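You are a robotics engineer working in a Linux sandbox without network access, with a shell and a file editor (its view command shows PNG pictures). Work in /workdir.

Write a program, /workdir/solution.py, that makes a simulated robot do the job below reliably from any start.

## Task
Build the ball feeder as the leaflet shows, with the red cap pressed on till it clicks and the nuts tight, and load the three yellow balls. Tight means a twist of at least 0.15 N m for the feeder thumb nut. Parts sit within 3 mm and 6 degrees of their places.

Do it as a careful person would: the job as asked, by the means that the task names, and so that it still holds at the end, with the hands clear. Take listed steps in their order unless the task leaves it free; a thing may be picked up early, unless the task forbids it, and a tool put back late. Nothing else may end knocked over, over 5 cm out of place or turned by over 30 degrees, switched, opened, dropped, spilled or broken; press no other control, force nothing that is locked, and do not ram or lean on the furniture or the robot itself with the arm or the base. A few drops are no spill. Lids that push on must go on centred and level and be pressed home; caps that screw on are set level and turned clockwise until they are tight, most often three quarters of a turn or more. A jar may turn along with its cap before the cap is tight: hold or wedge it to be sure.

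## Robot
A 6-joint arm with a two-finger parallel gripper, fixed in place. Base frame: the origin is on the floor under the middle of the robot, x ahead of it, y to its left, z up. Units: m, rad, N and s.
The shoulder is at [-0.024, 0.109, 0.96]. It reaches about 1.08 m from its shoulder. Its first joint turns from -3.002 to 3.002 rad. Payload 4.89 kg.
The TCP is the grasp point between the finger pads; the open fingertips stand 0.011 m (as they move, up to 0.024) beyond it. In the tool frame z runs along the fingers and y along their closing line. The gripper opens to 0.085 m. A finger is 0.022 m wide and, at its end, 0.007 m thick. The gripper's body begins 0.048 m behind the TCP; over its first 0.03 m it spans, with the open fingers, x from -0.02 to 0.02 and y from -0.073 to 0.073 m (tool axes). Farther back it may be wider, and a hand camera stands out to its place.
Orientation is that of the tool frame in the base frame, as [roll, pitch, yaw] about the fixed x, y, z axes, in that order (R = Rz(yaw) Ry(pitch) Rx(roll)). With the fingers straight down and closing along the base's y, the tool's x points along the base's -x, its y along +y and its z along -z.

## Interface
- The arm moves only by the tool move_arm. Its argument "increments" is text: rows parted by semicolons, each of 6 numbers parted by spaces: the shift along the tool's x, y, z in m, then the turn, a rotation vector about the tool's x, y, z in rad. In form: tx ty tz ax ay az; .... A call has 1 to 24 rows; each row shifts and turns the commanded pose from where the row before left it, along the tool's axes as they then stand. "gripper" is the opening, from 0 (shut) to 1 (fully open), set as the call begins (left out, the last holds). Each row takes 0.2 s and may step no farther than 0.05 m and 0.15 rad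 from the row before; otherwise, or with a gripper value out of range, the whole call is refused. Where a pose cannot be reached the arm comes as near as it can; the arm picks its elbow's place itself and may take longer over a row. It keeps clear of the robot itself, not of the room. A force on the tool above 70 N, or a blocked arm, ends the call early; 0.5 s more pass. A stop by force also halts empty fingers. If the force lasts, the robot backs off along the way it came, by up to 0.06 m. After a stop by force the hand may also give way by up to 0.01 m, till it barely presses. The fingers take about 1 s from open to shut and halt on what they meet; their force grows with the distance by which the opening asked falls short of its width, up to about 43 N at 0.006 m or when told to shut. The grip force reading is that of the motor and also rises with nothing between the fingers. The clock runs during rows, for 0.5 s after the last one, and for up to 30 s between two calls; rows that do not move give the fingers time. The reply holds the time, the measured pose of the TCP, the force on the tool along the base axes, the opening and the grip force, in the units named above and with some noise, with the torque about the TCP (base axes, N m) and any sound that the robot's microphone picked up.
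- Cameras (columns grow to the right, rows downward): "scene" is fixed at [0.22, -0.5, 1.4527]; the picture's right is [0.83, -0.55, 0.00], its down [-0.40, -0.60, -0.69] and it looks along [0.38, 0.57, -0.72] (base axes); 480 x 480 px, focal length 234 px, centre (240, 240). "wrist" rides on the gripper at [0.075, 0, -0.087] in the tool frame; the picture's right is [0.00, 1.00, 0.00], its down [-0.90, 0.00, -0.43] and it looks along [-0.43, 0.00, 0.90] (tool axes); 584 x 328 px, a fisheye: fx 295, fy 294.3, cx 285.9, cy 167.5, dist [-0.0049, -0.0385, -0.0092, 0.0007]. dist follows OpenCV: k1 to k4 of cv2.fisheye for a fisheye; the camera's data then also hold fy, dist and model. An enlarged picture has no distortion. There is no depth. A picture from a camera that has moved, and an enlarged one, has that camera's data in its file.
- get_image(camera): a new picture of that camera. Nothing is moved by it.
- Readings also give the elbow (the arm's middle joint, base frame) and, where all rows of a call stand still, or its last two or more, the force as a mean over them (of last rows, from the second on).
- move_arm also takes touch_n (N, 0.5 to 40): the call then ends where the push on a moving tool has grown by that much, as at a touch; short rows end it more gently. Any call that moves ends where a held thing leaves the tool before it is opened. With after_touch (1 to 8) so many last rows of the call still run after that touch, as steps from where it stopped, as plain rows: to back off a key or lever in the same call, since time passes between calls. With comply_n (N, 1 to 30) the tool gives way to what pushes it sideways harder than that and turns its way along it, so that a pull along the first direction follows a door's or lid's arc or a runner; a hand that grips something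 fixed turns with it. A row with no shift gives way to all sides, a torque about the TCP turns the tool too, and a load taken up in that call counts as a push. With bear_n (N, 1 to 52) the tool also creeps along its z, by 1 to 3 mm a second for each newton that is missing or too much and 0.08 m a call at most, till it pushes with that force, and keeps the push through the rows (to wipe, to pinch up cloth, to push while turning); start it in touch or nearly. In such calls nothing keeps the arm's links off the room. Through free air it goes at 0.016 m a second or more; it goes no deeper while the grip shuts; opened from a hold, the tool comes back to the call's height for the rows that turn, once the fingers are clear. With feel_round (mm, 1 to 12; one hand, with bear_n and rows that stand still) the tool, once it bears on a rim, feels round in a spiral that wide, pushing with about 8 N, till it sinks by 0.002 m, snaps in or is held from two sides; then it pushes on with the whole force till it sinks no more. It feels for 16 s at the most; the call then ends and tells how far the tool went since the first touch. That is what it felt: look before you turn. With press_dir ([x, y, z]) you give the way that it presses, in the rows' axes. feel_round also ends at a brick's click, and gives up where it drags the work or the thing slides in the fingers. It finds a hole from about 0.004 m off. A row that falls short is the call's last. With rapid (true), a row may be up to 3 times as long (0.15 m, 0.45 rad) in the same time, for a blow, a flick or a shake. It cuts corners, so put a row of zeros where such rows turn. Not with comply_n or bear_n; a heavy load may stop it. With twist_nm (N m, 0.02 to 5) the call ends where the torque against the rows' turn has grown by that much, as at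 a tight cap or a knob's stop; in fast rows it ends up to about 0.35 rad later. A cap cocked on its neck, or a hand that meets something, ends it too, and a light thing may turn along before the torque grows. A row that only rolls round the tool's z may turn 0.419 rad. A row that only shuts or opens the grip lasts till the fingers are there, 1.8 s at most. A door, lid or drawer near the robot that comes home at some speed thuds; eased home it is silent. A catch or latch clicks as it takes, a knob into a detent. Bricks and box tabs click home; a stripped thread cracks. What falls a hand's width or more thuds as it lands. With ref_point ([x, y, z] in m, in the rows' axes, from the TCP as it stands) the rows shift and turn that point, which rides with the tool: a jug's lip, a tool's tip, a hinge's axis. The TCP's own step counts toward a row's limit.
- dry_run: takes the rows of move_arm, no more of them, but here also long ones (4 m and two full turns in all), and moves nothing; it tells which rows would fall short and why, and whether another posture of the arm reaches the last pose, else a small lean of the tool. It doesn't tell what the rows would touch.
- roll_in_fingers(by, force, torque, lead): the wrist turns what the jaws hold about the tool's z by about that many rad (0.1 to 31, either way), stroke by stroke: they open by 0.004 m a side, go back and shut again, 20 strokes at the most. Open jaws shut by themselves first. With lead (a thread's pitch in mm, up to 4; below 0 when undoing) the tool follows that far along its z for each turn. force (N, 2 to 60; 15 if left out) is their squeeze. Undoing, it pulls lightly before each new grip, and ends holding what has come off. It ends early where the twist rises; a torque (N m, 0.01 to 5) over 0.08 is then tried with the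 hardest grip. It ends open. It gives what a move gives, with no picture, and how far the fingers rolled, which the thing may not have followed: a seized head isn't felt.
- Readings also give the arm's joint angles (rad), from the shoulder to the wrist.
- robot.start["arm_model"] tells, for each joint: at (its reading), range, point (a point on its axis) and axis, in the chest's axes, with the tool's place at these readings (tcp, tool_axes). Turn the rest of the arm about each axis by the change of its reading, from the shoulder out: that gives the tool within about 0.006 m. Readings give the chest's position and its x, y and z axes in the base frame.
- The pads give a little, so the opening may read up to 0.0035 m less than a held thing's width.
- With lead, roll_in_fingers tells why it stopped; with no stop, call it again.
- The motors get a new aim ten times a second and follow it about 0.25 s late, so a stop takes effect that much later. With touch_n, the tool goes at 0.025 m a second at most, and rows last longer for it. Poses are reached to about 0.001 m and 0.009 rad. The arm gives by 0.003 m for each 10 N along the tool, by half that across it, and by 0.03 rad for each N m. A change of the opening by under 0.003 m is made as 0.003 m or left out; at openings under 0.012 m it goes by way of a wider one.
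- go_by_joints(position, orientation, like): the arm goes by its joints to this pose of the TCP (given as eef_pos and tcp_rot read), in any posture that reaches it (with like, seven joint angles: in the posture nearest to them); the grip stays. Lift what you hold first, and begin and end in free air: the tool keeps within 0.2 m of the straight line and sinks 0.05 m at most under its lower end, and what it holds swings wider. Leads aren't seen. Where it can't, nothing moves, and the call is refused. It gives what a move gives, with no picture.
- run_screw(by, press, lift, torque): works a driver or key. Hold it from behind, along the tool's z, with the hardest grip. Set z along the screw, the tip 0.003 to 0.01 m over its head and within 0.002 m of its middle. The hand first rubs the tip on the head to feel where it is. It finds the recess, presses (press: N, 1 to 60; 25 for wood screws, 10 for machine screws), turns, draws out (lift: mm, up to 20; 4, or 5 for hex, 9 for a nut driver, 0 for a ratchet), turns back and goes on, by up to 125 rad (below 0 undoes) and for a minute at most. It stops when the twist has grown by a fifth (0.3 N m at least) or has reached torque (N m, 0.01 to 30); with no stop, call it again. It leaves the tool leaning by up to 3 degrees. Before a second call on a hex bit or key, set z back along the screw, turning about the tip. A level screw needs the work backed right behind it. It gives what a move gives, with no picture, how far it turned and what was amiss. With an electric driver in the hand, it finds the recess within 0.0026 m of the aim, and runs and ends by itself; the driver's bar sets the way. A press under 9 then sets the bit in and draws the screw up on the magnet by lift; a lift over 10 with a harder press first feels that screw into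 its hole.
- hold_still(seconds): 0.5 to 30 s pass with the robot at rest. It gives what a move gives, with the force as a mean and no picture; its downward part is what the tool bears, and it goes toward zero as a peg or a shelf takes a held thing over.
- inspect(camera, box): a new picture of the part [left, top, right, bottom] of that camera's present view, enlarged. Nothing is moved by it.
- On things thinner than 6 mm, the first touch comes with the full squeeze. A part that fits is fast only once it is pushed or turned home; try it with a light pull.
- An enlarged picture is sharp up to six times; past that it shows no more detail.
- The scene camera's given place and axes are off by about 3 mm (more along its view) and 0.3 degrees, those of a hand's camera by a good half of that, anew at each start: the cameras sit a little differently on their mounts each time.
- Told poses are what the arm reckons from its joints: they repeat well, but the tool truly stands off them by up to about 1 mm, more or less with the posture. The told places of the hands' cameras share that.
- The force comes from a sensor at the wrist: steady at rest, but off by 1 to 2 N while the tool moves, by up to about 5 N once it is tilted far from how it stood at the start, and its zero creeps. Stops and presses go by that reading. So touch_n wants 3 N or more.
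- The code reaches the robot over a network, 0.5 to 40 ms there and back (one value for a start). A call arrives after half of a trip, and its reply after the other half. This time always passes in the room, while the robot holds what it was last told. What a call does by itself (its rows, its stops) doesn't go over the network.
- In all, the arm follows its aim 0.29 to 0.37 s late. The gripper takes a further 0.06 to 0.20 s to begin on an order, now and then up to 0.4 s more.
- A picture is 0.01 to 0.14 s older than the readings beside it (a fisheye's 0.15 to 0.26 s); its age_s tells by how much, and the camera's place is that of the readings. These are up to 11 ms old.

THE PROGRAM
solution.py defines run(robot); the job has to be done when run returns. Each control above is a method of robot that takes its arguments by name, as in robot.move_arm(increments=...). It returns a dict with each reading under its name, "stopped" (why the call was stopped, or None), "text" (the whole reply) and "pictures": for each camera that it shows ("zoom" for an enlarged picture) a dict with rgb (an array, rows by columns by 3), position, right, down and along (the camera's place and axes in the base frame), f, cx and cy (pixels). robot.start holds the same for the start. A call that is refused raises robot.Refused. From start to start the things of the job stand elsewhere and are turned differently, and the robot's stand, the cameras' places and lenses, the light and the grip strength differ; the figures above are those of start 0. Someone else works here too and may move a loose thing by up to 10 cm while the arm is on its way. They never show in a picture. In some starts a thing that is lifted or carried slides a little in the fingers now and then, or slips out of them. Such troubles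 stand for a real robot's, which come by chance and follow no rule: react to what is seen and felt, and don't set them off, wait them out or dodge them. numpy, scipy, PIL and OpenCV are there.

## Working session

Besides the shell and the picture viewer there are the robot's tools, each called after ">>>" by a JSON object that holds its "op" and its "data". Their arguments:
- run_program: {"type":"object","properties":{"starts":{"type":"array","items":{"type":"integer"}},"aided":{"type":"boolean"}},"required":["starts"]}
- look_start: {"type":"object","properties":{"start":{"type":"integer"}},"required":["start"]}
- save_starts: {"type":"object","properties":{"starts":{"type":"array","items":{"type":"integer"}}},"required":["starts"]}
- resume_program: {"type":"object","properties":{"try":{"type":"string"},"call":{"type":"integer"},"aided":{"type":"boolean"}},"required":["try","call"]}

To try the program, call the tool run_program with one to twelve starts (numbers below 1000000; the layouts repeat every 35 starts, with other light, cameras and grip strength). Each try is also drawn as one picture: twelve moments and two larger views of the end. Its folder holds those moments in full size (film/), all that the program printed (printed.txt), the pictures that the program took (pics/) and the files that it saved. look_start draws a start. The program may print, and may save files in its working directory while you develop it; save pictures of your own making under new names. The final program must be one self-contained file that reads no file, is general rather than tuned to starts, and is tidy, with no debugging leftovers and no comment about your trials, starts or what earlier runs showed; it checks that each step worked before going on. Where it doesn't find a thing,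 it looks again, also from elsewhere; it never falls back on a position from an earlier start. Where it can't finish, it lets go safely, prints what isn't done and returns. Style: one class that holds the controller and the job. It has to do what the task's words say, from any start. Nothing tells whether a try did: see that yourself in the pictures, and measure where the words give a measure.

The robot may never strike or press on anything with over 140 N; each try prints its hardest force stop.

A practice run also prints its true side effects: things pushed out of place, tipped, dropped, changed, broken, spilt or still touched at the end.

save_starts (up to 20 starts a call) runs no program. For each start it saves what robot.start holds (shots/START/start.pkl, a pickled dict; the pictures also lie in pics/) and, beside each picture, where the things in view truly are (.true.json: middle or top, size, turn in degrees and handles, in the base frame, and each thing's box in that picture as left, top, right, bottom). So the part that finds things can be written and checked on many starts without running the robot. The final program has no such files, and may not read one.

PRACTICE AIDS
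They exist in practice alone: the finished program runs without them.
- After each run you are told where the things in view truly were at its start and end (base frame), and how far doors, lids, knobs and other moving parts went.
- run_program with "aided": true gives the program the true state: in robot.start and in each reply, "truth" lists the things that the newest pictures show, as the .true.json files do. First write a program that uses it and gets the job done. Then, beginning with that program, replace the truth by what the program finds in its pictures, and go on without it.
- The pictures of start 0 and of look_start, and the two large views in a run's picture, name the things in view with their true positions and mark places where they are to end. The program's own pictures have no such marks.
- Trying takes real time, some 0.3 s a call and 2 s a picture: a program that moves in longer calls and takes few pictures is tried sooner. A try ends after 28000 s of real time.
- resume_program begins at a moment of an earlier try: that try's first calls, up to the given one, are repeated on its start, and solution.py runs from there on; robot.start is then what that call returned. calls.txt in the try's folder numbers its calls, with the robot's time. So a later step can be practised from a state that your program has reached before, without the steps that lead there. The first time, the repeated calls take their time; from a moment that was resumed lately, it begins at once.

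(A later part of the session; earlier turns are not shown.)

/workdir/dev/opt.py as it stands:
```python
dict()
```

```bash
cd /workdir && ls runs runs/030* | head -80; cat dev/audit.py; cat dev/show.sh; cat dev/debug.py | head -150
```

```text
runs:
002_start1
003_start0
004_start0
005_start0
006_start0
007_start0
008_start0
009_start1
009_start14
009_start7
009_start9
010_start0
010_start10
010_start2
010_start3
010_start4
010_start5
010_start6
010_start8
011_start11
011_start12
011_start13
011_start15
011_start16
011_start17
011_start18
011_start19
012_start0
013_start0
014_start0
014_start7
015_start7
016_start7
017_start7
018_start7
019_start7
020_start7
021_start0
021_start13
021_start15
021_start7
022_start36
022_start42
022_start44
022_start46
022_start49
022_start51
022_start53
022_start54
023_start46
023_start49
023_start53
023_start71
023_start72
023_start73
023_start76
023_start77
023_start82
023_start86
023_start87
023_start89
024_start20
024_start21
024_start22
024_start23
024_start24
024_start25
024_start26
024_start27
024_start28
024_start29
024_start30
024_start31
025_start29
026_start21
026_start22
026_start23
026_start24
026_start25
import sys,glob,re,numpy as np
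for f in sorted(glob.glob('/workdir/runs/%s*/log.txt'%sys.argv[1])):
    s=open(f).read()
    F=[np.linalg.norm([float(x) for x in m.split(',')]) for m in re.findall(r' F=\[([^\]]*)\]',s)]
    print(f.split('/')[-2],'snap',s.count("'snap")+s.count(", snap"),'tight',s.count('torque asked'),'maxF %.0f'%max(F),'heard',re.findall(r"'heard': '([^']*)'",s),'moves',s.count('  spot'),'feel',s.count('feel_round'),re.findall(r'END.*',s),re.findall(r'MISHAP.*',s))
#!/bin/bash
# show.sh RUN FROMCALL TOCALL [all]: log lines between calls
awk -v a=$2 -v b=$3 '/^   #/{n=substr($1,2)+0} n>=a && n<=b' /workdir/runs/$1/log.txt | if [ -n "$4" ]; then sed -E 's/ M=\[[^]]*\]//; s/stopped in //' | cut -c1-${W:-175}; else grep -v '^   #' | cut -c1-${W:-175}; fi


# ---- development only
import os, sys, time, pickle, traceback
np.set_printoptions(precision=2, suppress=True, linewidth=200)
OPT = eval(open('/workdir/dev/opt.py').read())
_log = open('log.txt', 'w')
def L(*a): print(*a, file=_log, flush=True)
def P(T): return '%s %s' % (T[:3, 3] * 1000, np.degrees(turn_of(T)))
STD = ('t', 'eef_pos', 'tcp_rot', 'force', 'mean force', 'ft_torque', 'opening', 'gripper_force', 'joint angles', 'elbow', 'chest position', 'chest axes', 'stopped', 'text', "joints allow a turn about the tool's z of", 'pictures', 'truth')
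class Spy:
    def __init__(s, r): s._r = r; s.start = r.start; s.Refused = r.Refused; s.n = 0; s.truth = None
    def __getattr__(s, name):
        f = getattr(s._r, name)
        def g(**k):
            rep = f(**k); s.n += 1
            if 'truth' in rep and rep['truth']: s.truth = rep['truth']
            if 'eef_pos' in rep:
                o = {a: round(b, 2) if isinstance(b, float) else b for a, b in k.items() if a != 'increments'}
                extra = str({a: b for a, b in rep.items() if a not in STD and not a.startswith('stop')} or '')
                L('   #%d t%.0f %s %s n=%d p=%s F=%s M=%s w=%.1f g=%.0f %s %s' % (s.n, rep['t'], name[:4], o or '', k.get('increments', '').count(';') + 1, np.array(rep['eef_pos']) * 1000, rep['force'], rep['ft_torque'], rep['opening'] * 1000, rep['gripper_force'], (rep['stopped'] or '')[:(40 if 'touch_n' in k else 300)], extra))
            return rep
        return g
def overlay(J, v, things, behind=(), text=True):
    im = v.rgb.copy()
    for t in things:
        m = J.match_edges(v, [t], 2, [o for o in list(behind) if o is not t])
        if m is None: continue
        for (u, w), ok in zip(J.project(v, m.points), m.weight * (abs(m.offset) < 1.3)):
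            cv2.circle(im, (int(u * 16), int(w * 16)), 11, (0, 255, 0) if ok > .5 else (255, 0, 255), -1, cv2.LINE_AA, 4)
        if text and hasattr(t, 'score'):
            u, w = J.project(v, J.middle(t)); cv2.putText(im, '%s %.2f' % (t.part.name[:6], t.score), (int(u) - 40, int(w) - 14), 0, .4, (255, 255, 255), 1, cv2.LINE_AA)
    return im
def save(J, v, tag, im):
    im = cv2.resize(im, (584, 584))
    cv2.putText(im, '%d %s' % (v.n, tag), (5, 18), 0, .6, (255, 255, 0), 2, cv2.LINE_AA); cv2.imwrite('d%03d_%s.jpg' % (v.n, tag.replace(' ', '_')), im[..., ::-1])
def wrap(name):
    def deco(fn):
        old = getattr(FeederJob, name)
        setattr(FeederJob, name, lambda self, *a, **k: fn(self, old, *a, **k))
    return deco
def plain(x):
    if isinstance(x, Record): return {k: (v.name if k == 'part' else plain(v)) for k, v in vars(x).items() if k not in ('view', 'rivals', 'mask')}
    if isinstance(x, list): return [plain(v) for v in x]
    return x
def rich(J, x):
    if isinstance(x, dict): return Record(**{k: (J.parts[v] if k == 'part' else rich(J, v)) for k, v in x.items()}, view=None)
    if isinstance(x, list): return [rich(J, v) for v in x]
    return x
KEYS = ('mount', 'bench', 'wood', 'built', 'loose', 'clutter', 'held', 'eye', 'order', 'visited', 'boards')
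def state(J): return {k: plain(getattr(J, k)) for k in KEYS}
@wrap('view_of')
def _(J, old, pic, shrink=1.0):
    v = old(J, pic, shrink); v.rgb = J.coarse(pic['rgb'], shrink); v.n = J.robot.n; J.lastview = v
    pickle.dump({**state(J), 'tool': J.tool, 'opening': J.opening, 'shrink': shrink, 'pic': {k: b for k, b in pic.items() if k != 'rgb'}, 'png': cv2.imencode('.png', pic['rgb'])[1]}, open('v%03d.pkl' % v.n, 'wb'))
    return v
@wrap('fit')
def _(J, old, things, views, *a, **k):
    before = things[0].pose; r = old(J, things, views, *a, **k); who = sys._getframe(2).f_code.co_name
    if who in ('confirm', 'check_base', 'measure_base', 'seated'):
        L('  fit', who, things[0].part.name, 'view', views[-1].n, 'share %.2f' % r, 'like %.2f' % J.likeness(views[-1], things[0], k.get('behind', ())) if len(things) == 1 else '', 'moved', (things[0].pose - before)[:3, 3] * 1000, np.degrees(turn_of(things[0].pose @ inverse(before))), ('mount ' + P(J.mount)) if k.get('calibrate') else '')
        save(J, views[-1], who + ' ' + things[0].part.name, overlay(J, views[-1], things, list(things) + list(k.get('behind', ())), False))
    return r
@wrap('scan')
def _(J, old, *a, **k):
    t0 = time.process_time(); v = old(J, *a, **k); T = [t for t in J.loose if t.view is v]
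    L('  scan', v.n, '%.1fs' % (time.process_time() - t0), ', '.join('%s %.2f' % (t.part.name, t.score) for t in T)); im = overlay(J, v, T)
    for c, (u, w) in zip(J.clutter, J.project(v, np.c_[J.clutter[:, :2], np.full(len(J.clutter), J.bench)])):
        if abs(u) < 900 and abs(w) < 900: cv2.circle(im, (int(u), int(w)), 2, (255, 0, 0) if c[2] > .1 else (0, 255, 255), -1)
    save(J, v, 'scan', im); return v
@wrap('triangulate')
def _(J, old, t, vs):
    a, b = vs; t0 = time.process_time(); r = old(J, t, vs); L('  tri', t.part.name, r, 'view', b.n, 'mid', J.middle(t) * 1000, 'foot %.1f' % (1000 * (apply(t.pose, t.part.skin)[:, 2].min() - J.bench)), 'tilt %.1f' % math.degrees(tilt_of(t.pose)), 'like %.2f' % t.likeness, 'views %d %d' % (a.n, b.n), '%.1fs' % (time.process_time() - t0))
    save(J, b, 'tri ' + t.part.name, overlay(J, b, [t], text=False)); return r
@wrap('look_in_hand')
def _(J, old, *a, **k):
    b = J.held.pose; t0 = time.process_time(); r = old(J, *a, **k); t = J.held_thing(); v = J.lastview; c = t.part.centre
    L('  inhand', t.part.name, 'view', v.n, 'like %.2f' % J.likeness(v, t), 'moved', (apply(J.held.pose, c) - apply(b, c)) * 1000, np.degrees(turn_of(J.held.pose @ inverse(b))), r, '%.1fs' % (time.process_time() - t0))
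    save(J, v, 'hand ' + t.part.name, overlay(J, v, [t], text=False)); return r
@wrap('align')
def _(J, old, goal, point, *a):
    n = J.robot.n; old(J, goal, point, *a); L('  align', J.robot.n - n, 'calls, miss', (apply(goal, point) - apply(J.tool, point)) * 1000, turn_of(goal @ inverse(J.tool)) * 1000)
@wrap('takes')
def _(J, old, t, *a, **k):
    t0 = time.process_time(); r = old(J, t, *a, **k); L('  takes', t.part.name, k, len(r), '%.1fs' % (time.process_time() - t0)); return r
@wrap('plan')
def _(J, old, t, *a, **k):
    t0 = time.process_time(); r = old(J, t, *a, **k)
    if r: L('  plan', t.part.name, '%.1fs' % (time.process_time() - t0), 'cost %.2f width %.0f play %.0f firm %.2f low %.1f take %s put %s to tilt %.0f' % (r.cost, r.grip.width * 1000, r.grip.play * 1000, J.firmness(r.grip, r.grip.pose @ r.grip.tool), 1000 * (J.lowest(r.grip.pose @ r.grip.tool, r.grip.width) - J.bench), np.degrees(J.coordinates(r.grip.pose @ r.grip.tool)[3:]), np.degrees(J.coordinates(r.target @ r.grip.tool)[3:]), np.degrees(tilt_of(r.target))))
    return r
@wrap('fit_part')
def _(J, old, step):
    k = len(J.built) - 1
    if k >= OPT.get('stop', 99): raise KeyboardInterrupt
    L('STEP', k, step.name, 'after call', J.robot.n, 'wall %.0f' % (time.time() - T0)); pickle.dump(state(J), open('state_%d.pkl' % J.robot.n, 'wb'))
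    try: return old(J, step)
    except RuntimeError as e: L('MISHAP', e); raise
@wrap('free_spot')
def _(J, old, *a):
    r = old(J, *a); L('  spot', r * 1000); v = J.lastview; im = v.rgb.copy(); cv2.circle(im, tuple(int(c) for c in J.project(v, r)), 20, (0, 255, 0), 2); save(J, v, 'spot', im); return r
@wrap('lower')
def _(J, old, *a, **k):
    r = old(J, *a, **k); L('  lower left %.1f' % (r * 1000)); return r
@wrap('recover')
def _(J, old):
    try: return old(J)
    except RuntimeError as e: L('MISHAP in recover', e); raise
T0 = time.time()
def run(robot):
    spy = Spy(robot)
    if OPT.get('resume'):
        here = robot.start; spy.start = pickle.load(open('/workdir/shots/%s/start.pkl' % OPT['resume'].split('start')[-1].split('/')[0], 'rb'))
    J = FeederJob(spy)
    if OPT.get('resume'): J.note(here if 'eef_pos' in here else robot.hold_still(seconds=0.5))
    try:
        if OPT.get('resume'):
            for k, v in pickle.load(open(OPT['resume'], 'rb')).items():
                if k in KEYS: setattr(J, k, rich(J, v))
            J.robot.n = OPT.get('call') or int(OPT['resume'].split('_')[-1][:-4])
            if norm((J.order - J.tool)[:3, 3]) > .004: J.order = J.tool
            if OPT.get('script'): exec(open(OPT['script']).read(), {**globals(), 'J': J, 'robot': J.robot})
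            else: J.build()
        else: J.run()
    except KeyboardInterrupt: pickle.dump(state(J), open('state_%d.pkl' % J.robot.n, 'wb'))
    except Exception: L(traceback.format_exc()); print(traceback.format_exc()[-700:])
    L('END calls', J.robot.n, 'wall %.0f' % (time.time() - T0))
```

```bash
cd /workdir && cat dev/cases.py; for f in runs/02[68]_*/log.txt runs/030_*/log.txt; do awk -v f=$f '/  tri /{t=$0} /  spot /{print f, $0, "<-", substr(t,1,70)}' $f; done; grep -h "MISHAP" runs/02[468]_*/log.txt runs/030_*/log.txt | sort | uniq -c | sort -rn
```

```text
exec(open('/workdir/dev/tv.py').read())
import re
def cases(pat='02*'):
    for f in sorted(glob.glob('/workdir/runs/%s/log.txt'%pat)):
        for l in open(f):
            m=re.match(r'  tri (.*) (True|False) view \d+ mid \[(.*)\] foot (\S+) tilt (\S+) like (\S+) views (\d+) (\d+)',l)
            if m: yield Record(run=f.split('/')[-2],name=m[1],ok=m[2]=='True',mid=np.array(m[3].split(),float)/1000,foot=float(m[4]),tilt=float(m[5]),like=float(m[6]),a=int(m[7]),b=int(m[8]))
def redo(c):
    second=RV(c.run,c.b); first=RV(c.run,c.a); J.order=J.tool
    J.survey=lambda *a,**k: first
    FeederJob.scan(J,c.mid)
    t=min((t for t in J.loose if t.part.name==c.name and t.view is first),key=lambda t:norm(J.middle(t)-c.mid),default=None)
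    if t is None: return None,first,second
    t.ok=J.triangulate(t,(first,second)); t.score=max(t.score,3)
    mask=J.cover(first,[t],J.coarse_scale(first),t.mask.shape)
    J.loose=[o for o in J.loose if o is t or o.view is not first or mask[o.mask>0].mean()<.5]; J.map_clutter(first)
    return t,first,second
def direct(t):
    step=next(s for s in STEPS[len(J.built)-1:] if s.name==t.part.name)
    try: seat=J.raised(J.seat(step),step.drop)
    except StopIteration: return None
    return J.plan(t,J.takes(t,J.grips(t)),[seat@turn(z=a) for a in np.arange(0,math.tau-.01,math.tau/(t.part.folds or 24))],step.steepest)
def draw(v,t,p,half=70):
    im=overlay(J,v,[t],text=False); z=4; c=J.project(v,J.middle(t))
    im=cv2.warpAffine(im,np.float32([[z,0,half*z-z*c[0]],[0,z,half*z-z*c[1]]]),(2*half*z,2*half*z),flags=cv2.INTER_CUBIC)
    px=lambda p:np.int32((J.project(v,p)-c+half)*z)
    for q in J.clutter:
        if norm(q[:2]-J.middle(t)[:2])<.08: cv2.circle(im,tuple(px(np.r_[q[:2],J.bench+.02])),3,(0,255,255),-1)
    for k,s in J.boards: cv2.polylines(im,[px(np.c_[np.array([k+s[1]*.2,k,k+s[0],k+s[0]+s[1]*.2]),[J.bench+BOARD]*4])],False,(80,80,255),2)
    if p:
        T=p.grip.pose@p.grip.tool; (x0,y0,_),(x1,y1,zz)=J.hand(p.grip.width,p.grip.play)[0]
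        for s in (1,-1): cv2.polylines(im,[px(apply(T,np.array([(x0,s*y0,zz),(x1,s*y0,zz),(x1,s*y1,zz),(x0,s*y1,zz)])))],True,(255,255,0),2)
    return im
def plot(marks=()):
    pts=J.obstacles(); im=np.zeros((900,1200,3),np.uint8)
    for p in pts[np.argsort(pts[:,2])]: cv2.circle(im,(int(800-p[1]*1000),int(1200-p[0]*1000)),2,[int(c) for c in cv2.applyColorMap(np.uint8([[np.clip((p[2]-J.bench)/.2,0,1)*200+55]]),cv2.COLORMAP_JET)[0,0][::-1]],-1)
    for q in marks: cv2.circle(im,(int(800-q[1]*1000),int(1200-q[0]*1000)),9,(255,255,255),2)
    for k,s in J.boards: cv2.polylines(im,[np.int32([(800-p[1]*1000,1200-p[0]*1000) for p in (k,k+s[0],k+s[0]+s[1],k+s[1])])],True,(200,200,200),1)
    return im
runs/026_start22/log.txt   spot [635.6  180.22 740.42] <-   tri motor True view 56 mid [839.65 636.09 788.42] foot 8.3 tilt 0.0 
runs/026_start22/log.txt   spot [609.03 202.84 740.42] <-   tri motor True view 79 mid [839.75 635.93 788.42] foot 8.3 tilt 0.0 
runs/026_start24/log.txt   spot [ 710.36 -138.64  740.34] <-   tri motor True view 56 mid [865.87 456.2  788.34] foot 8.3 tilt 0.0 
runs/026_start24/log.txt   spot [696.62 171.65 740.34] <-   tri cap True view 274 mid [881.16 -13.26 748.84] foot 0.2 tilt 90.0 
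runs/026_start24/log.txt   spot [666.1   74.82 740.34] <-   tri cap True view 303 mid [886.47 -14.17 748.84] foot 0.2 tilt 90.0 
runs/026_start24/log.txt   spot [668.64  91.96 740.34] <-   tri cap True view 330 mid [889.15 -15.03 749.02] foot 0.2 tilt 90.0 
runs/026_start24/log.txt   spot [669.19  93.78 740.34] <-   tri cap True view 357 mid [884.94 -17.57 748.83] foot 0.2 tilt 90.0 
runs/026_start24/log.txt   spot [ 705.91 -143.25  740.34] <-   tri cap True view 391 mid [666.82  93.17 749.01] foot 0.2 tilt 90.0 
runs/026_start24/log.txt   spot [678.05  91.35 740.34] <-   tri cap True view 428 mid [ 706.42 -142.6   756.8 ] foot 8.2 tilt 90
runs/026_start24/log.txt   spot [662.74  87.15 740.34] <-   tri nut True view 617 mid [777.   -49.79 756.34] foot 8.2 tilt 0.0 l
runs/026_start24/log.txt   spot [661.58 183.57 740.34] <-   tri nut True view 651 mid [663.17  86.59 748.34] foot 0.2 tilt 0.0 l
runs/026_start24/log.txt   spot [692.44 293.37 740.34] <-   tri nut True view 682 mid [662.32 183.08 748.34] foot 0.2 tilt 0.0 l
runs/026_start24/log.txt   spot [658.26 130.12 740.34] <-   tri nut True view 714 mid [692.06 293.6  756.34] foot 8.2 tilt 0.0 l
runs/026_start24/log.txt   spot [718.8  280.58 740.34] <-   tri nut True view 745 mid [658.56 130.54 748.34] foot 0.2 tilt 0.0 l
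runs/026_start24/log.txt   spot [ 705.99 -134.9   740.34] <-   tri nut True view 781 mid [ 848.65 -173.77  756.34] foot 8.2 tilt 0.
runs/026_start24/log.txt   spot [676.49 183.71 740.34] <-   tri nut True view 820 mid [ 706.54 -134.84  756.34] foot 8.2 tilt 0.
runs/026_start24/log.txt   spot [644.94  46.23 740.34] <-   tri nut True view 855 mid [677.4  183.82 748.34] foot 0.2 tilt 0.0 l
runs/026_start24/log.txt   spot [658.33 133.42 740.34] <-   tri nut True view 888 mid [645.71  46.61 748.34] foot 0.2 tilt 0.0 l
runs/026_start24/log.txt   spot [656.52  36.27 740.34] <-   tri nut True view 923 mid [659.3  134.11 748.34] foot 0.2 tilt 0.0 l
runs/026_start24/log.txt   spot [644.82 143.74 740.34] <-   tri nut True view 958 mid [714.78 -33.71 756.34] foot 8.2 tilt 0.0 l
runs/026_start24/log.txt   spot [703.75 -94.1  740.34] <-   tri nut True view 991 mid [644.96 143.45 748.34] foot 0.2 tilt 0.0 l
runs/026_start24/log.txt   spot [666.23 183.45 740.34] <-   tri nut True view 1027 mid [704.34 -93.91 756.34] foot 8.2 tilt 0.0 
runs/026_start24/log.txt   spot [710.61 -83.73 740.34] <-   tri nut True view 1063 mid [666.4  183.44 748.34] foot 0.2 tilt 0.0 
runs/026_start24/log.txt   spot [662.01 176.38 740.34] <-   tri nut True view 1098 mid [710.43 -82.81 756.34] foot 8.2 tilt 0.0 
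runs/026_start24/log.txt   spot [ 714.54 -126.83  740.34] <-   tri nut True view 1128 mid [719.55 280.26 756.34] foot 8.2 tilt 0.0 
runs/026_start24/log.txt   spot [664.8  182.12 740.34] <-   tri nut True view 1160 mid [ 714.47 -126.25  756.34] foot 8.2 tilt 0
runs/026_start24/log.txt   spot [697.51 295.36 740.34] <-   tri nut True view 1196 mid [665.78 182.77 748.34] foot 0.2 tilt 0.0 
runs/026_start24/log.txt   spot [655.61 134.75 740.34] <-   tri nut True view 1230 mid [697.59 295.4  756.34] foot 8.2 tilt 0.0 
runs/026_start24/log.txt   spot [629.76 -84.86 740.34] <-   tri nut True view 1260 mid [655.94 135.14 748.34] foot 0.2 tilt 0.0 
runs/026_start24/log.txt   spot [663.   168.52 740.34] <-   tri nut True view 1294 mid [656.95  36.54 748.34] foot 0.2 tilt 0.0 
runs/026_start24/log.txt   spot [680.47 304.32 740.34] <-   tri nut True view 1326 mid [662.93 169.12 748.34] foot 0.2 tilt 0.0 
runs/026_start24/log.txt   spot [650.65 162.85 740.34] <-   tri nut True view 1359 mid [680.78 304.84 756.34] foot 8.2 tilt 0.0 
runs/026_start24/log.txt   spot [686.41 274.9  740.34] <-   tri nut True view 1391 mid [651.   162.89 748.34] foot 0.2 tilt 0.0 
runs/026_start24/log.txt   spot [655.18 171.18 740.34] <-   tri nut True view 1425 mid [687.17 275.74 756.34] foot 8.2 tilt 0.0 
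runs/026_start24/log.txt   spot [ 714.84 -129.58  740.34] <-   tri nut True view 1457 mid [783.3   -7.35 748.34] foot 0.2 tilt 0.0 
runs/026_start24/log.txt   spot [677.64  33.47 740.34] <-   tri nut True view 1494 mid [ 716.72 -129.98  756.34] foot 8.2 tilt 0
runs/026_start24/log.txt   spot [ 708.14 -127.63  740.34] <-   tri nut True view 1530 mid [678.19  33.86 748.34] foot 0.2 tilt 0.0 
runs/026_start24/log.txt   spot [653.6   22.39 740.34] <-   tri nut True view 1566 mid [ 709.04 -127.52  756.34] foot 8.2 tilt 0
runs/026_start24/log.txt   spot [ 738.02 -106.74  740.34] <-   tri nut True view 1602 mid [654.93  22.38 748.34] foot 0.2 tilt 0.0 
runs/026_start24/log.txt   spot [655.53  69.06 740.34] <-   tri nut True view 1638 mid [630.28 -84.55 748.34] foot 0.2 tilt 0.0 
runs/026_start24/log.txt   spot [636.1  -52.16 740.34] <-   tri nut True view 1670 mid [655.77  69.45 748.34] foot 0.2 tilt 0.0 
runs/026_start24/log.txt   spot [642.37  68.45 740.34] <-   tri nut True view 1704 mid [636.4  -51.36 748.34] foot 0.2 tilt 0.0 
runs/026_start24/log.txt   spot [631.75 -64.71 740.34] <-   tri nut True view 1736 mid [642.16  68.68 748.34] foot 0.2 tilt 0.0 
runs/026_start24/log.txt   spot [640.71  67.99 740.34] <-   tri nut True view 1770 mid [632.21 -64.11 748.34] foot 0.2 tilt 0.0 
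runs/026_start24/log.txt   spot [634.19 -25.08 740.34] <-   tri nut True view 1804 mid [ 738.46 -106.25  756.34] foot 8.2 tilt 0
runs/026_start24/log.txt   spot [ 710.99 -104.3   740.34] <-   tri nut True view 1839 mid [634.81 -24.37 748.34] foot 0.2 tilt 0.0 
runs/026_start24/log.txt   spot [636.28 -25.92 740.34] <-   tri nut True view 1871 mid [ 711.08 -104.09  756.34] foot 8.2 tilt 0
runs/026_start24/log.txt   spot [ 708.7  -113.96  740.34] <-   tri nut True view 1905 mid [637.25 -26.04 748.34] foot 0.2 tilt 0.0 
runs/026_start24/log.txt   spot [636.32 -26.02 740.34] <-   tri nut True view 1937 mid [ 708.49 -113.59  756.34] foot 8.2 tilt 0
runs/026_start27/log.txt   spot [622.72 505.18 740.02] <-   tri cap True view 229 mid [536.95 110.27 746.52] foot 0.2 tilt 180.0
runs/026_start27/log.txt   spot [590.24 446.89 740.02] <-   tri cap True view 266 mid [628.   506.03 756.69] foot 8.2 tilt 90.0 
runs/026_start27/log.txt   spot [628.95 474.6  740.02] <-   tri cap True view 287 mid [627.98 565.12 756.52] foot 8.2 tilt 90.0 
runs/026_start27/log.txt   spot [598.83 577.51 740.02] <-   tri cap True view 324 mid [629.14 474.09 756.7 ] foot 8.2 tilt 90.0 
runs/026_start27/log.txt   spot [629.35 481.58 740.02] <-   tri cap True view 360 mid [599.69 577.13 756.38] foot 8.2 tilt 90.0 
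runs/026_start27/log.txt   spot [603.74 425.61 740.02] <-   tri cap True view 397 mid [627.4  478.55 756.68] foot 8.2 tilt 90.0 
runs/026_start27/log.txt   spot [652.43 521.03 740.02] <-   tri cap True view 432 mid [604.93 426.98 756.67] foot 8.2 tilt 90.0 
runs/026_start27/log.txt   spot [616.97  14.07 740.02] <-   tri nut True view 684 mid [630.83 134.23 751.88] foot 1.8 tilt 46.2 
runs/026_start29/log.txt   spot [656.63 183.16 740.28] <-   tri motor True view 54 mid [894.56 626.44 788.28] foot 8.3 tilt 0.0 
runs/026_start29/log.txt   spot [707.8   58.77 740.28] <-   tri nut True view 397 mid [732.02 -65.85 756.28] foot 8.2 tilt 0.0 l
runs/026_start29/log.txt   spot [643.35 156.74 740.28] <-   tri nut True view 431 mid [708.56  58.19 756.28] foot 8.2 tilt 0.0 l
runs/026_start29/log.txt   spot [652.89 326.41 740.28] <-   tri nut True view 463 mid [644.28 156.31 748.28] foot 0.2 tilt 0.0 l
runs/026_start29/log.txt   spot [633.62 169.03 740.28] <-   tri nut True view 495 mid [653.1  326.53 748.28] foot 0.2 tilt 0.0 l
runs/026_start29/log.txt   spot [712.35  72.17 740.28] <-   tri nut True view 514 mid [822.15   5.68 756.28] foot 8.2 tilt 0.0 l
runs/026_start29/log.txt   spot [706.85  31.37 740.28] <-   tri nut True view 540 mid [820.95   7.3  756.28] foot 8.2 tilt 0.0 l
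runs/026_start29/log.txt   spot [705.05  51.59 740.28] <-   tri nut True view 561 mid [865.26 -43.44 756.28] foot 8.2 tilt 0.0 l
runs/026_start29/log.txt   spot [657.23 168.06 740.28] <-   tri nut True view 592 mid [704.21  51.54 756.28] foot 8.2 tilt 0.0 l
runs/026_start29/log.txt   spot [701.56  37.05 740.28] <-   tri nut True view 627 mid [657.44 168.36 748.28] foot 0.2 tilt 0.0 l
runs/026_start29/log.txt   spot [629.88 125.16 740.28] <-   tri nut True view 664 mid [701.99  37.42 756.28] foot 8.2 tilt 0.0 l
runs/026_start29/log.txt   spot [709.12  39.13 740.28] <-   tri nut True view 697 mid [630.53 125.24 748.28] foot 0.2 tilt 0.0 l
runs/026_start29/log.txt   spot [632.31 120.89 740.28] <-   tri nut True view 734 mid [819.     9.11 756.28] foot 8.2 tilt 0.0 l
runs/026_start29/log.txt   spot [678.23 178.04 740.28] <-   tri nut True view 767 mid [631.48 121.68 748.28] foot 0.2 tilt 0.0 l
runs/026_start29/log.txt   spot [626.63  95.1  740.28] <-   tri nut True view 800 mid [679.06 177.92 748.28] foot 0.2 tilt 0.0 l
runs/026_start29/log.txt   spot [661.47 169.01 740.28] <-   tri nut True view 835 mid [626.58  95.24 748.28] foot 0.2 tilt 0.0 l
runs/026_start29/log.txt   spot [660.12 336.32 740.28] <-   tri nut True view 870 mid [661.63 168.75 748.28] foot 0.2 tilt 0.0 l
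runs/026_start29/log.txt   spot [654.88 171.84 740.28] <-   tri nut True view 905 mid [705.02  36.39 756.28] foot 8.2 tilt 0.0 l
runs/026_start29/log.txt   spot [698.21  45.07 740.28] <-   tri nut True view 939 mid [653.87 172.42 748.28] foot 0.2 tilt 0.0 l
runs/026_start29/log.txt   spot [651.53 172.35 740.28] <-   tri nut True view 976 mid [698.84  44.61 756.28] foot 8.2 tilt 0.0 l
runs/026_start29/log.txt   spot [704.68  46.3  740.28] <-   tri nut True view 1013 mid [652.2  172.64 748.28] foot 0.2 tilt 0.0 
runs/026_start29/log.txt   spot [660.57 167.07 740.28] <-   tri nut True view 1049 mid [705.09  46.39 756.28] foot 8.2 tilt 0.0 
runs/026_start29/log.txt   spot [700.75  43.71 740.28] <-   tri nut True view 1085 mid [659.28 258.76 748.28] foot 0.2 tilt 0.0 
runs/026_start29/log.txt   spot [630.63  88.83 740.28] <-   tri nut True view 1122 mid [700.55  43.45 756.28] foot 8.2 tilt 0.0 
runs/026_start29/log.txt   spot [700.45  42.35 740.28] <-   tri nut True view 1156 mid [629.96  88.7  748.28] foot 0.2 tilt 0.0 
runs/026_start29/log.txt   spot [660.22 248.3  740.28] <-   tri nut True view 1194 mid [701.13  42.07 756.28] foot 8.2 tilt 0.0 
runs/026_start29/log.txt   spot [702.45  54.18 740.28] <-   tri nut True view 1229 mid [660.47 248.91 748.28] foot 0.2 tilt 0.0 
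runs/026_start29/log.txt   spot [654.86 256.21 740.28] <-   tri nut True view 1266 mid [660.57 167.5  748.28] foot 0.2 tilt 0.0 
runs/026_start29/log.txt   spot [660.18 172.03 740.28] <-   tri nut True view 1301 mid [655.17 256.2  748.28] foot 0.2 tilt 0.0 
runs/026_start29/log.txt   spot [656.93 244.7  740.28] <-   tri nut True view 1335 mid [660.09 172.34 748.28] foot 0.2 tilt 0.0 
runs/026_start29/log.txt   spot [535.74 373.7  740.28] <-   tri nut True view 1369 mid [656.64 244.8  748.28] foot 0.2 tilt 0.0 
runs/026_start29/log.txt   spot [640.16 236.96 740.28] <-   tri nut True view 1401 mid [660.36 336.9  748.28] foot 0.2 tilt 0.0 
runs/028_start34/log.txt   spot [604.11  -6.97 739.98] <-   tri chute True view 27 mid [ 596.08 -139.84  763.98] foot 8.2 tilt 0
runs/028_start34/log.txt   spot [ 615.48 -127.97  739.98] <-   tri chute True view 61 mid [603.91  -7.53 763.98] foot 8.2 tilt 0.0 
runs/028_start57/log.txt   spot [655.43 428.6  740.38] <-   tri cap True view 240 mid [693.58 149.09 746.88] foot 0.2 tilt 180.0
runs/028_start57/log.txt   spot [637.37 327.18 740.38] <-   tri cap True view 281 mid [659.81 434.26 756.89] foot 8.2 tilt 90.0 
runs/028_start57/log.txt   spot [646.15 421.22 740.38] <-   tri short spacer True view 407 mid [808.62 146.24 754.88] foot 0.3 t
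runs/028_start57/log.txt   spot [629.93 331.05 740.38] <-   tri short spacer True view 438 mid [738.78 110.96 755.81] foot 8.2 t
runs/028_start57/log.txt   spot [603.19 189.72 740.38] <-   tri nut True view 593 mid [606.22 110.55 751.88] foot 0.2 tilt 90.0 
runs/028_start59/log.txt   spot [675.85 172.96 741.37] <-   tri cap True view 227 mid [878.9  -12.21 750.04] foot 0.2 tilt 90.0 
runs/028_start59/log.txt   spot [681.68 278.16 741.37] <-   tri cap True view 257 mid [667.08 174.7  750.02] foot 0.2 tilt 90.0 
runs/028_start59/log.txt   spot [685.89 407.21 741.37] <-   tri cap True view 288 mid [682.28 277.71 757.87] foot 8.2 tilt 90.0 
runs/028_start64/log.txt   spot [713.25  86.54 739.81] <-   tri motor True view 56 mid [894.07 625.64 787.81] foot 8.3 tilt 0.0 
runs/030_start106/log.txt   spot [540.25 486.   739.85] <-   tri short spacer True view 317 mid [ 801.64 -192.53  747.56] foot 0.
runs/030_start106/log.txt   spot [567.22 373.74 739.85] <-   tri short spacer True view 336 mid [ 801.7  -192.25  747.38] foot 0.
runs/030_start106/log.txt   spot [576.87 388.98 739.85] <-   tri short spacer True view 364 mid [665.81 115.78 827.72] foot 80.5 
runs/030_start106/log.txt   spot [573.76 382.7  739.85] <-   tri short spacer True view 377 mid [666.42 114.98 825.63] foot 78.4 
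runs/030_start106/log.txt   spot [573.4  439.54 739.85] <-   tri short spacer True view 483 mid [666.19 115.24 825.21] foot 78.0 
runs/030_start108/log.txt   spot [625.6  412.22 739.04] <-   tri cap True view 260 mid [ 580.02 -116.07  755.62] foot 8.2 tilt 90
runs/030_start116/log.txt   spot [582.87 450.53 740.13] <-   tri cap True view 230 mid [660.32  90.15 748.81] foot 0.2 tilt 90.0 
runs/030_start116/log.txt   spot [551.31 559.97 740.13] <-   tri cap True view 262 mid [585.18 453.82 756.68] foot 8.2 tilt 90.0 
runs/030_start116/log.txt   spot [575.18 456.48 740.13] <-   tri nut True view 504 mid [531.64  83.48 749.25] foot -0.6 tilt 17.1
runs/030_start123/log.txt   spot [679.79 418.72 739.59] <-   tri nut True view 422 mid [598.18 -11.92 747.59] foot 0.2 tilt 180.0
runs/030_start123/log.txt   spot [671.22 -79.33 739.59] <-   tri nut True view 460 mid [684.15 417.56 758.97] foot 8.2 tilt 90.0 
     18 MISHAP the nut can not be taken the right way
      7 MISHAP the nut does not go onto its seat
      4 MISHAP the pocket disc slipped out of the fingers
      4 MISHAP the motor does not show where it was
      3 MISHAP the short spacer slipped out of the fingers
      3 MISHAP the fingers did not close on the cap
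      3 MISHAP the fingers can not get at the short spacer
      3 MISHAP the cap does not show where it was
      3 MISHAP no short spacer could be made out
      2 MISHAP the nut slipped out of the fingers
      2 MISHAP the nut does not show where it was
      2 MISHAP the long spacer slipped out of the fingers
      2 MISHAP the fingers did not close on the nut
      2 MISHAP the fingers can not get at the motor
      2 MISHAP the cap can not be taken the right way
      2 MISHAP the ball slipped out of the fingers
      2 MISHAP no motor could be made out
      1 MISHAP the tube slipped out of the fingers
      1 MISHAP the short spacer does not show where it was
      1 MISHAP the nut is not to be seen on its seat
      1 MISHAP the lower deck slipped out of the fingers
      1 MISHAP the fingers did not close on the ball
      1 MISHAP the fingers can not get at the nut
      1 MISHAP the collar slipped out of the fingers
      1 MISHAP the chute does not show where it was
      1 MISHAP the cap slipped out of the fingers
      1 MISHAP the cap has turned in the fingers
```

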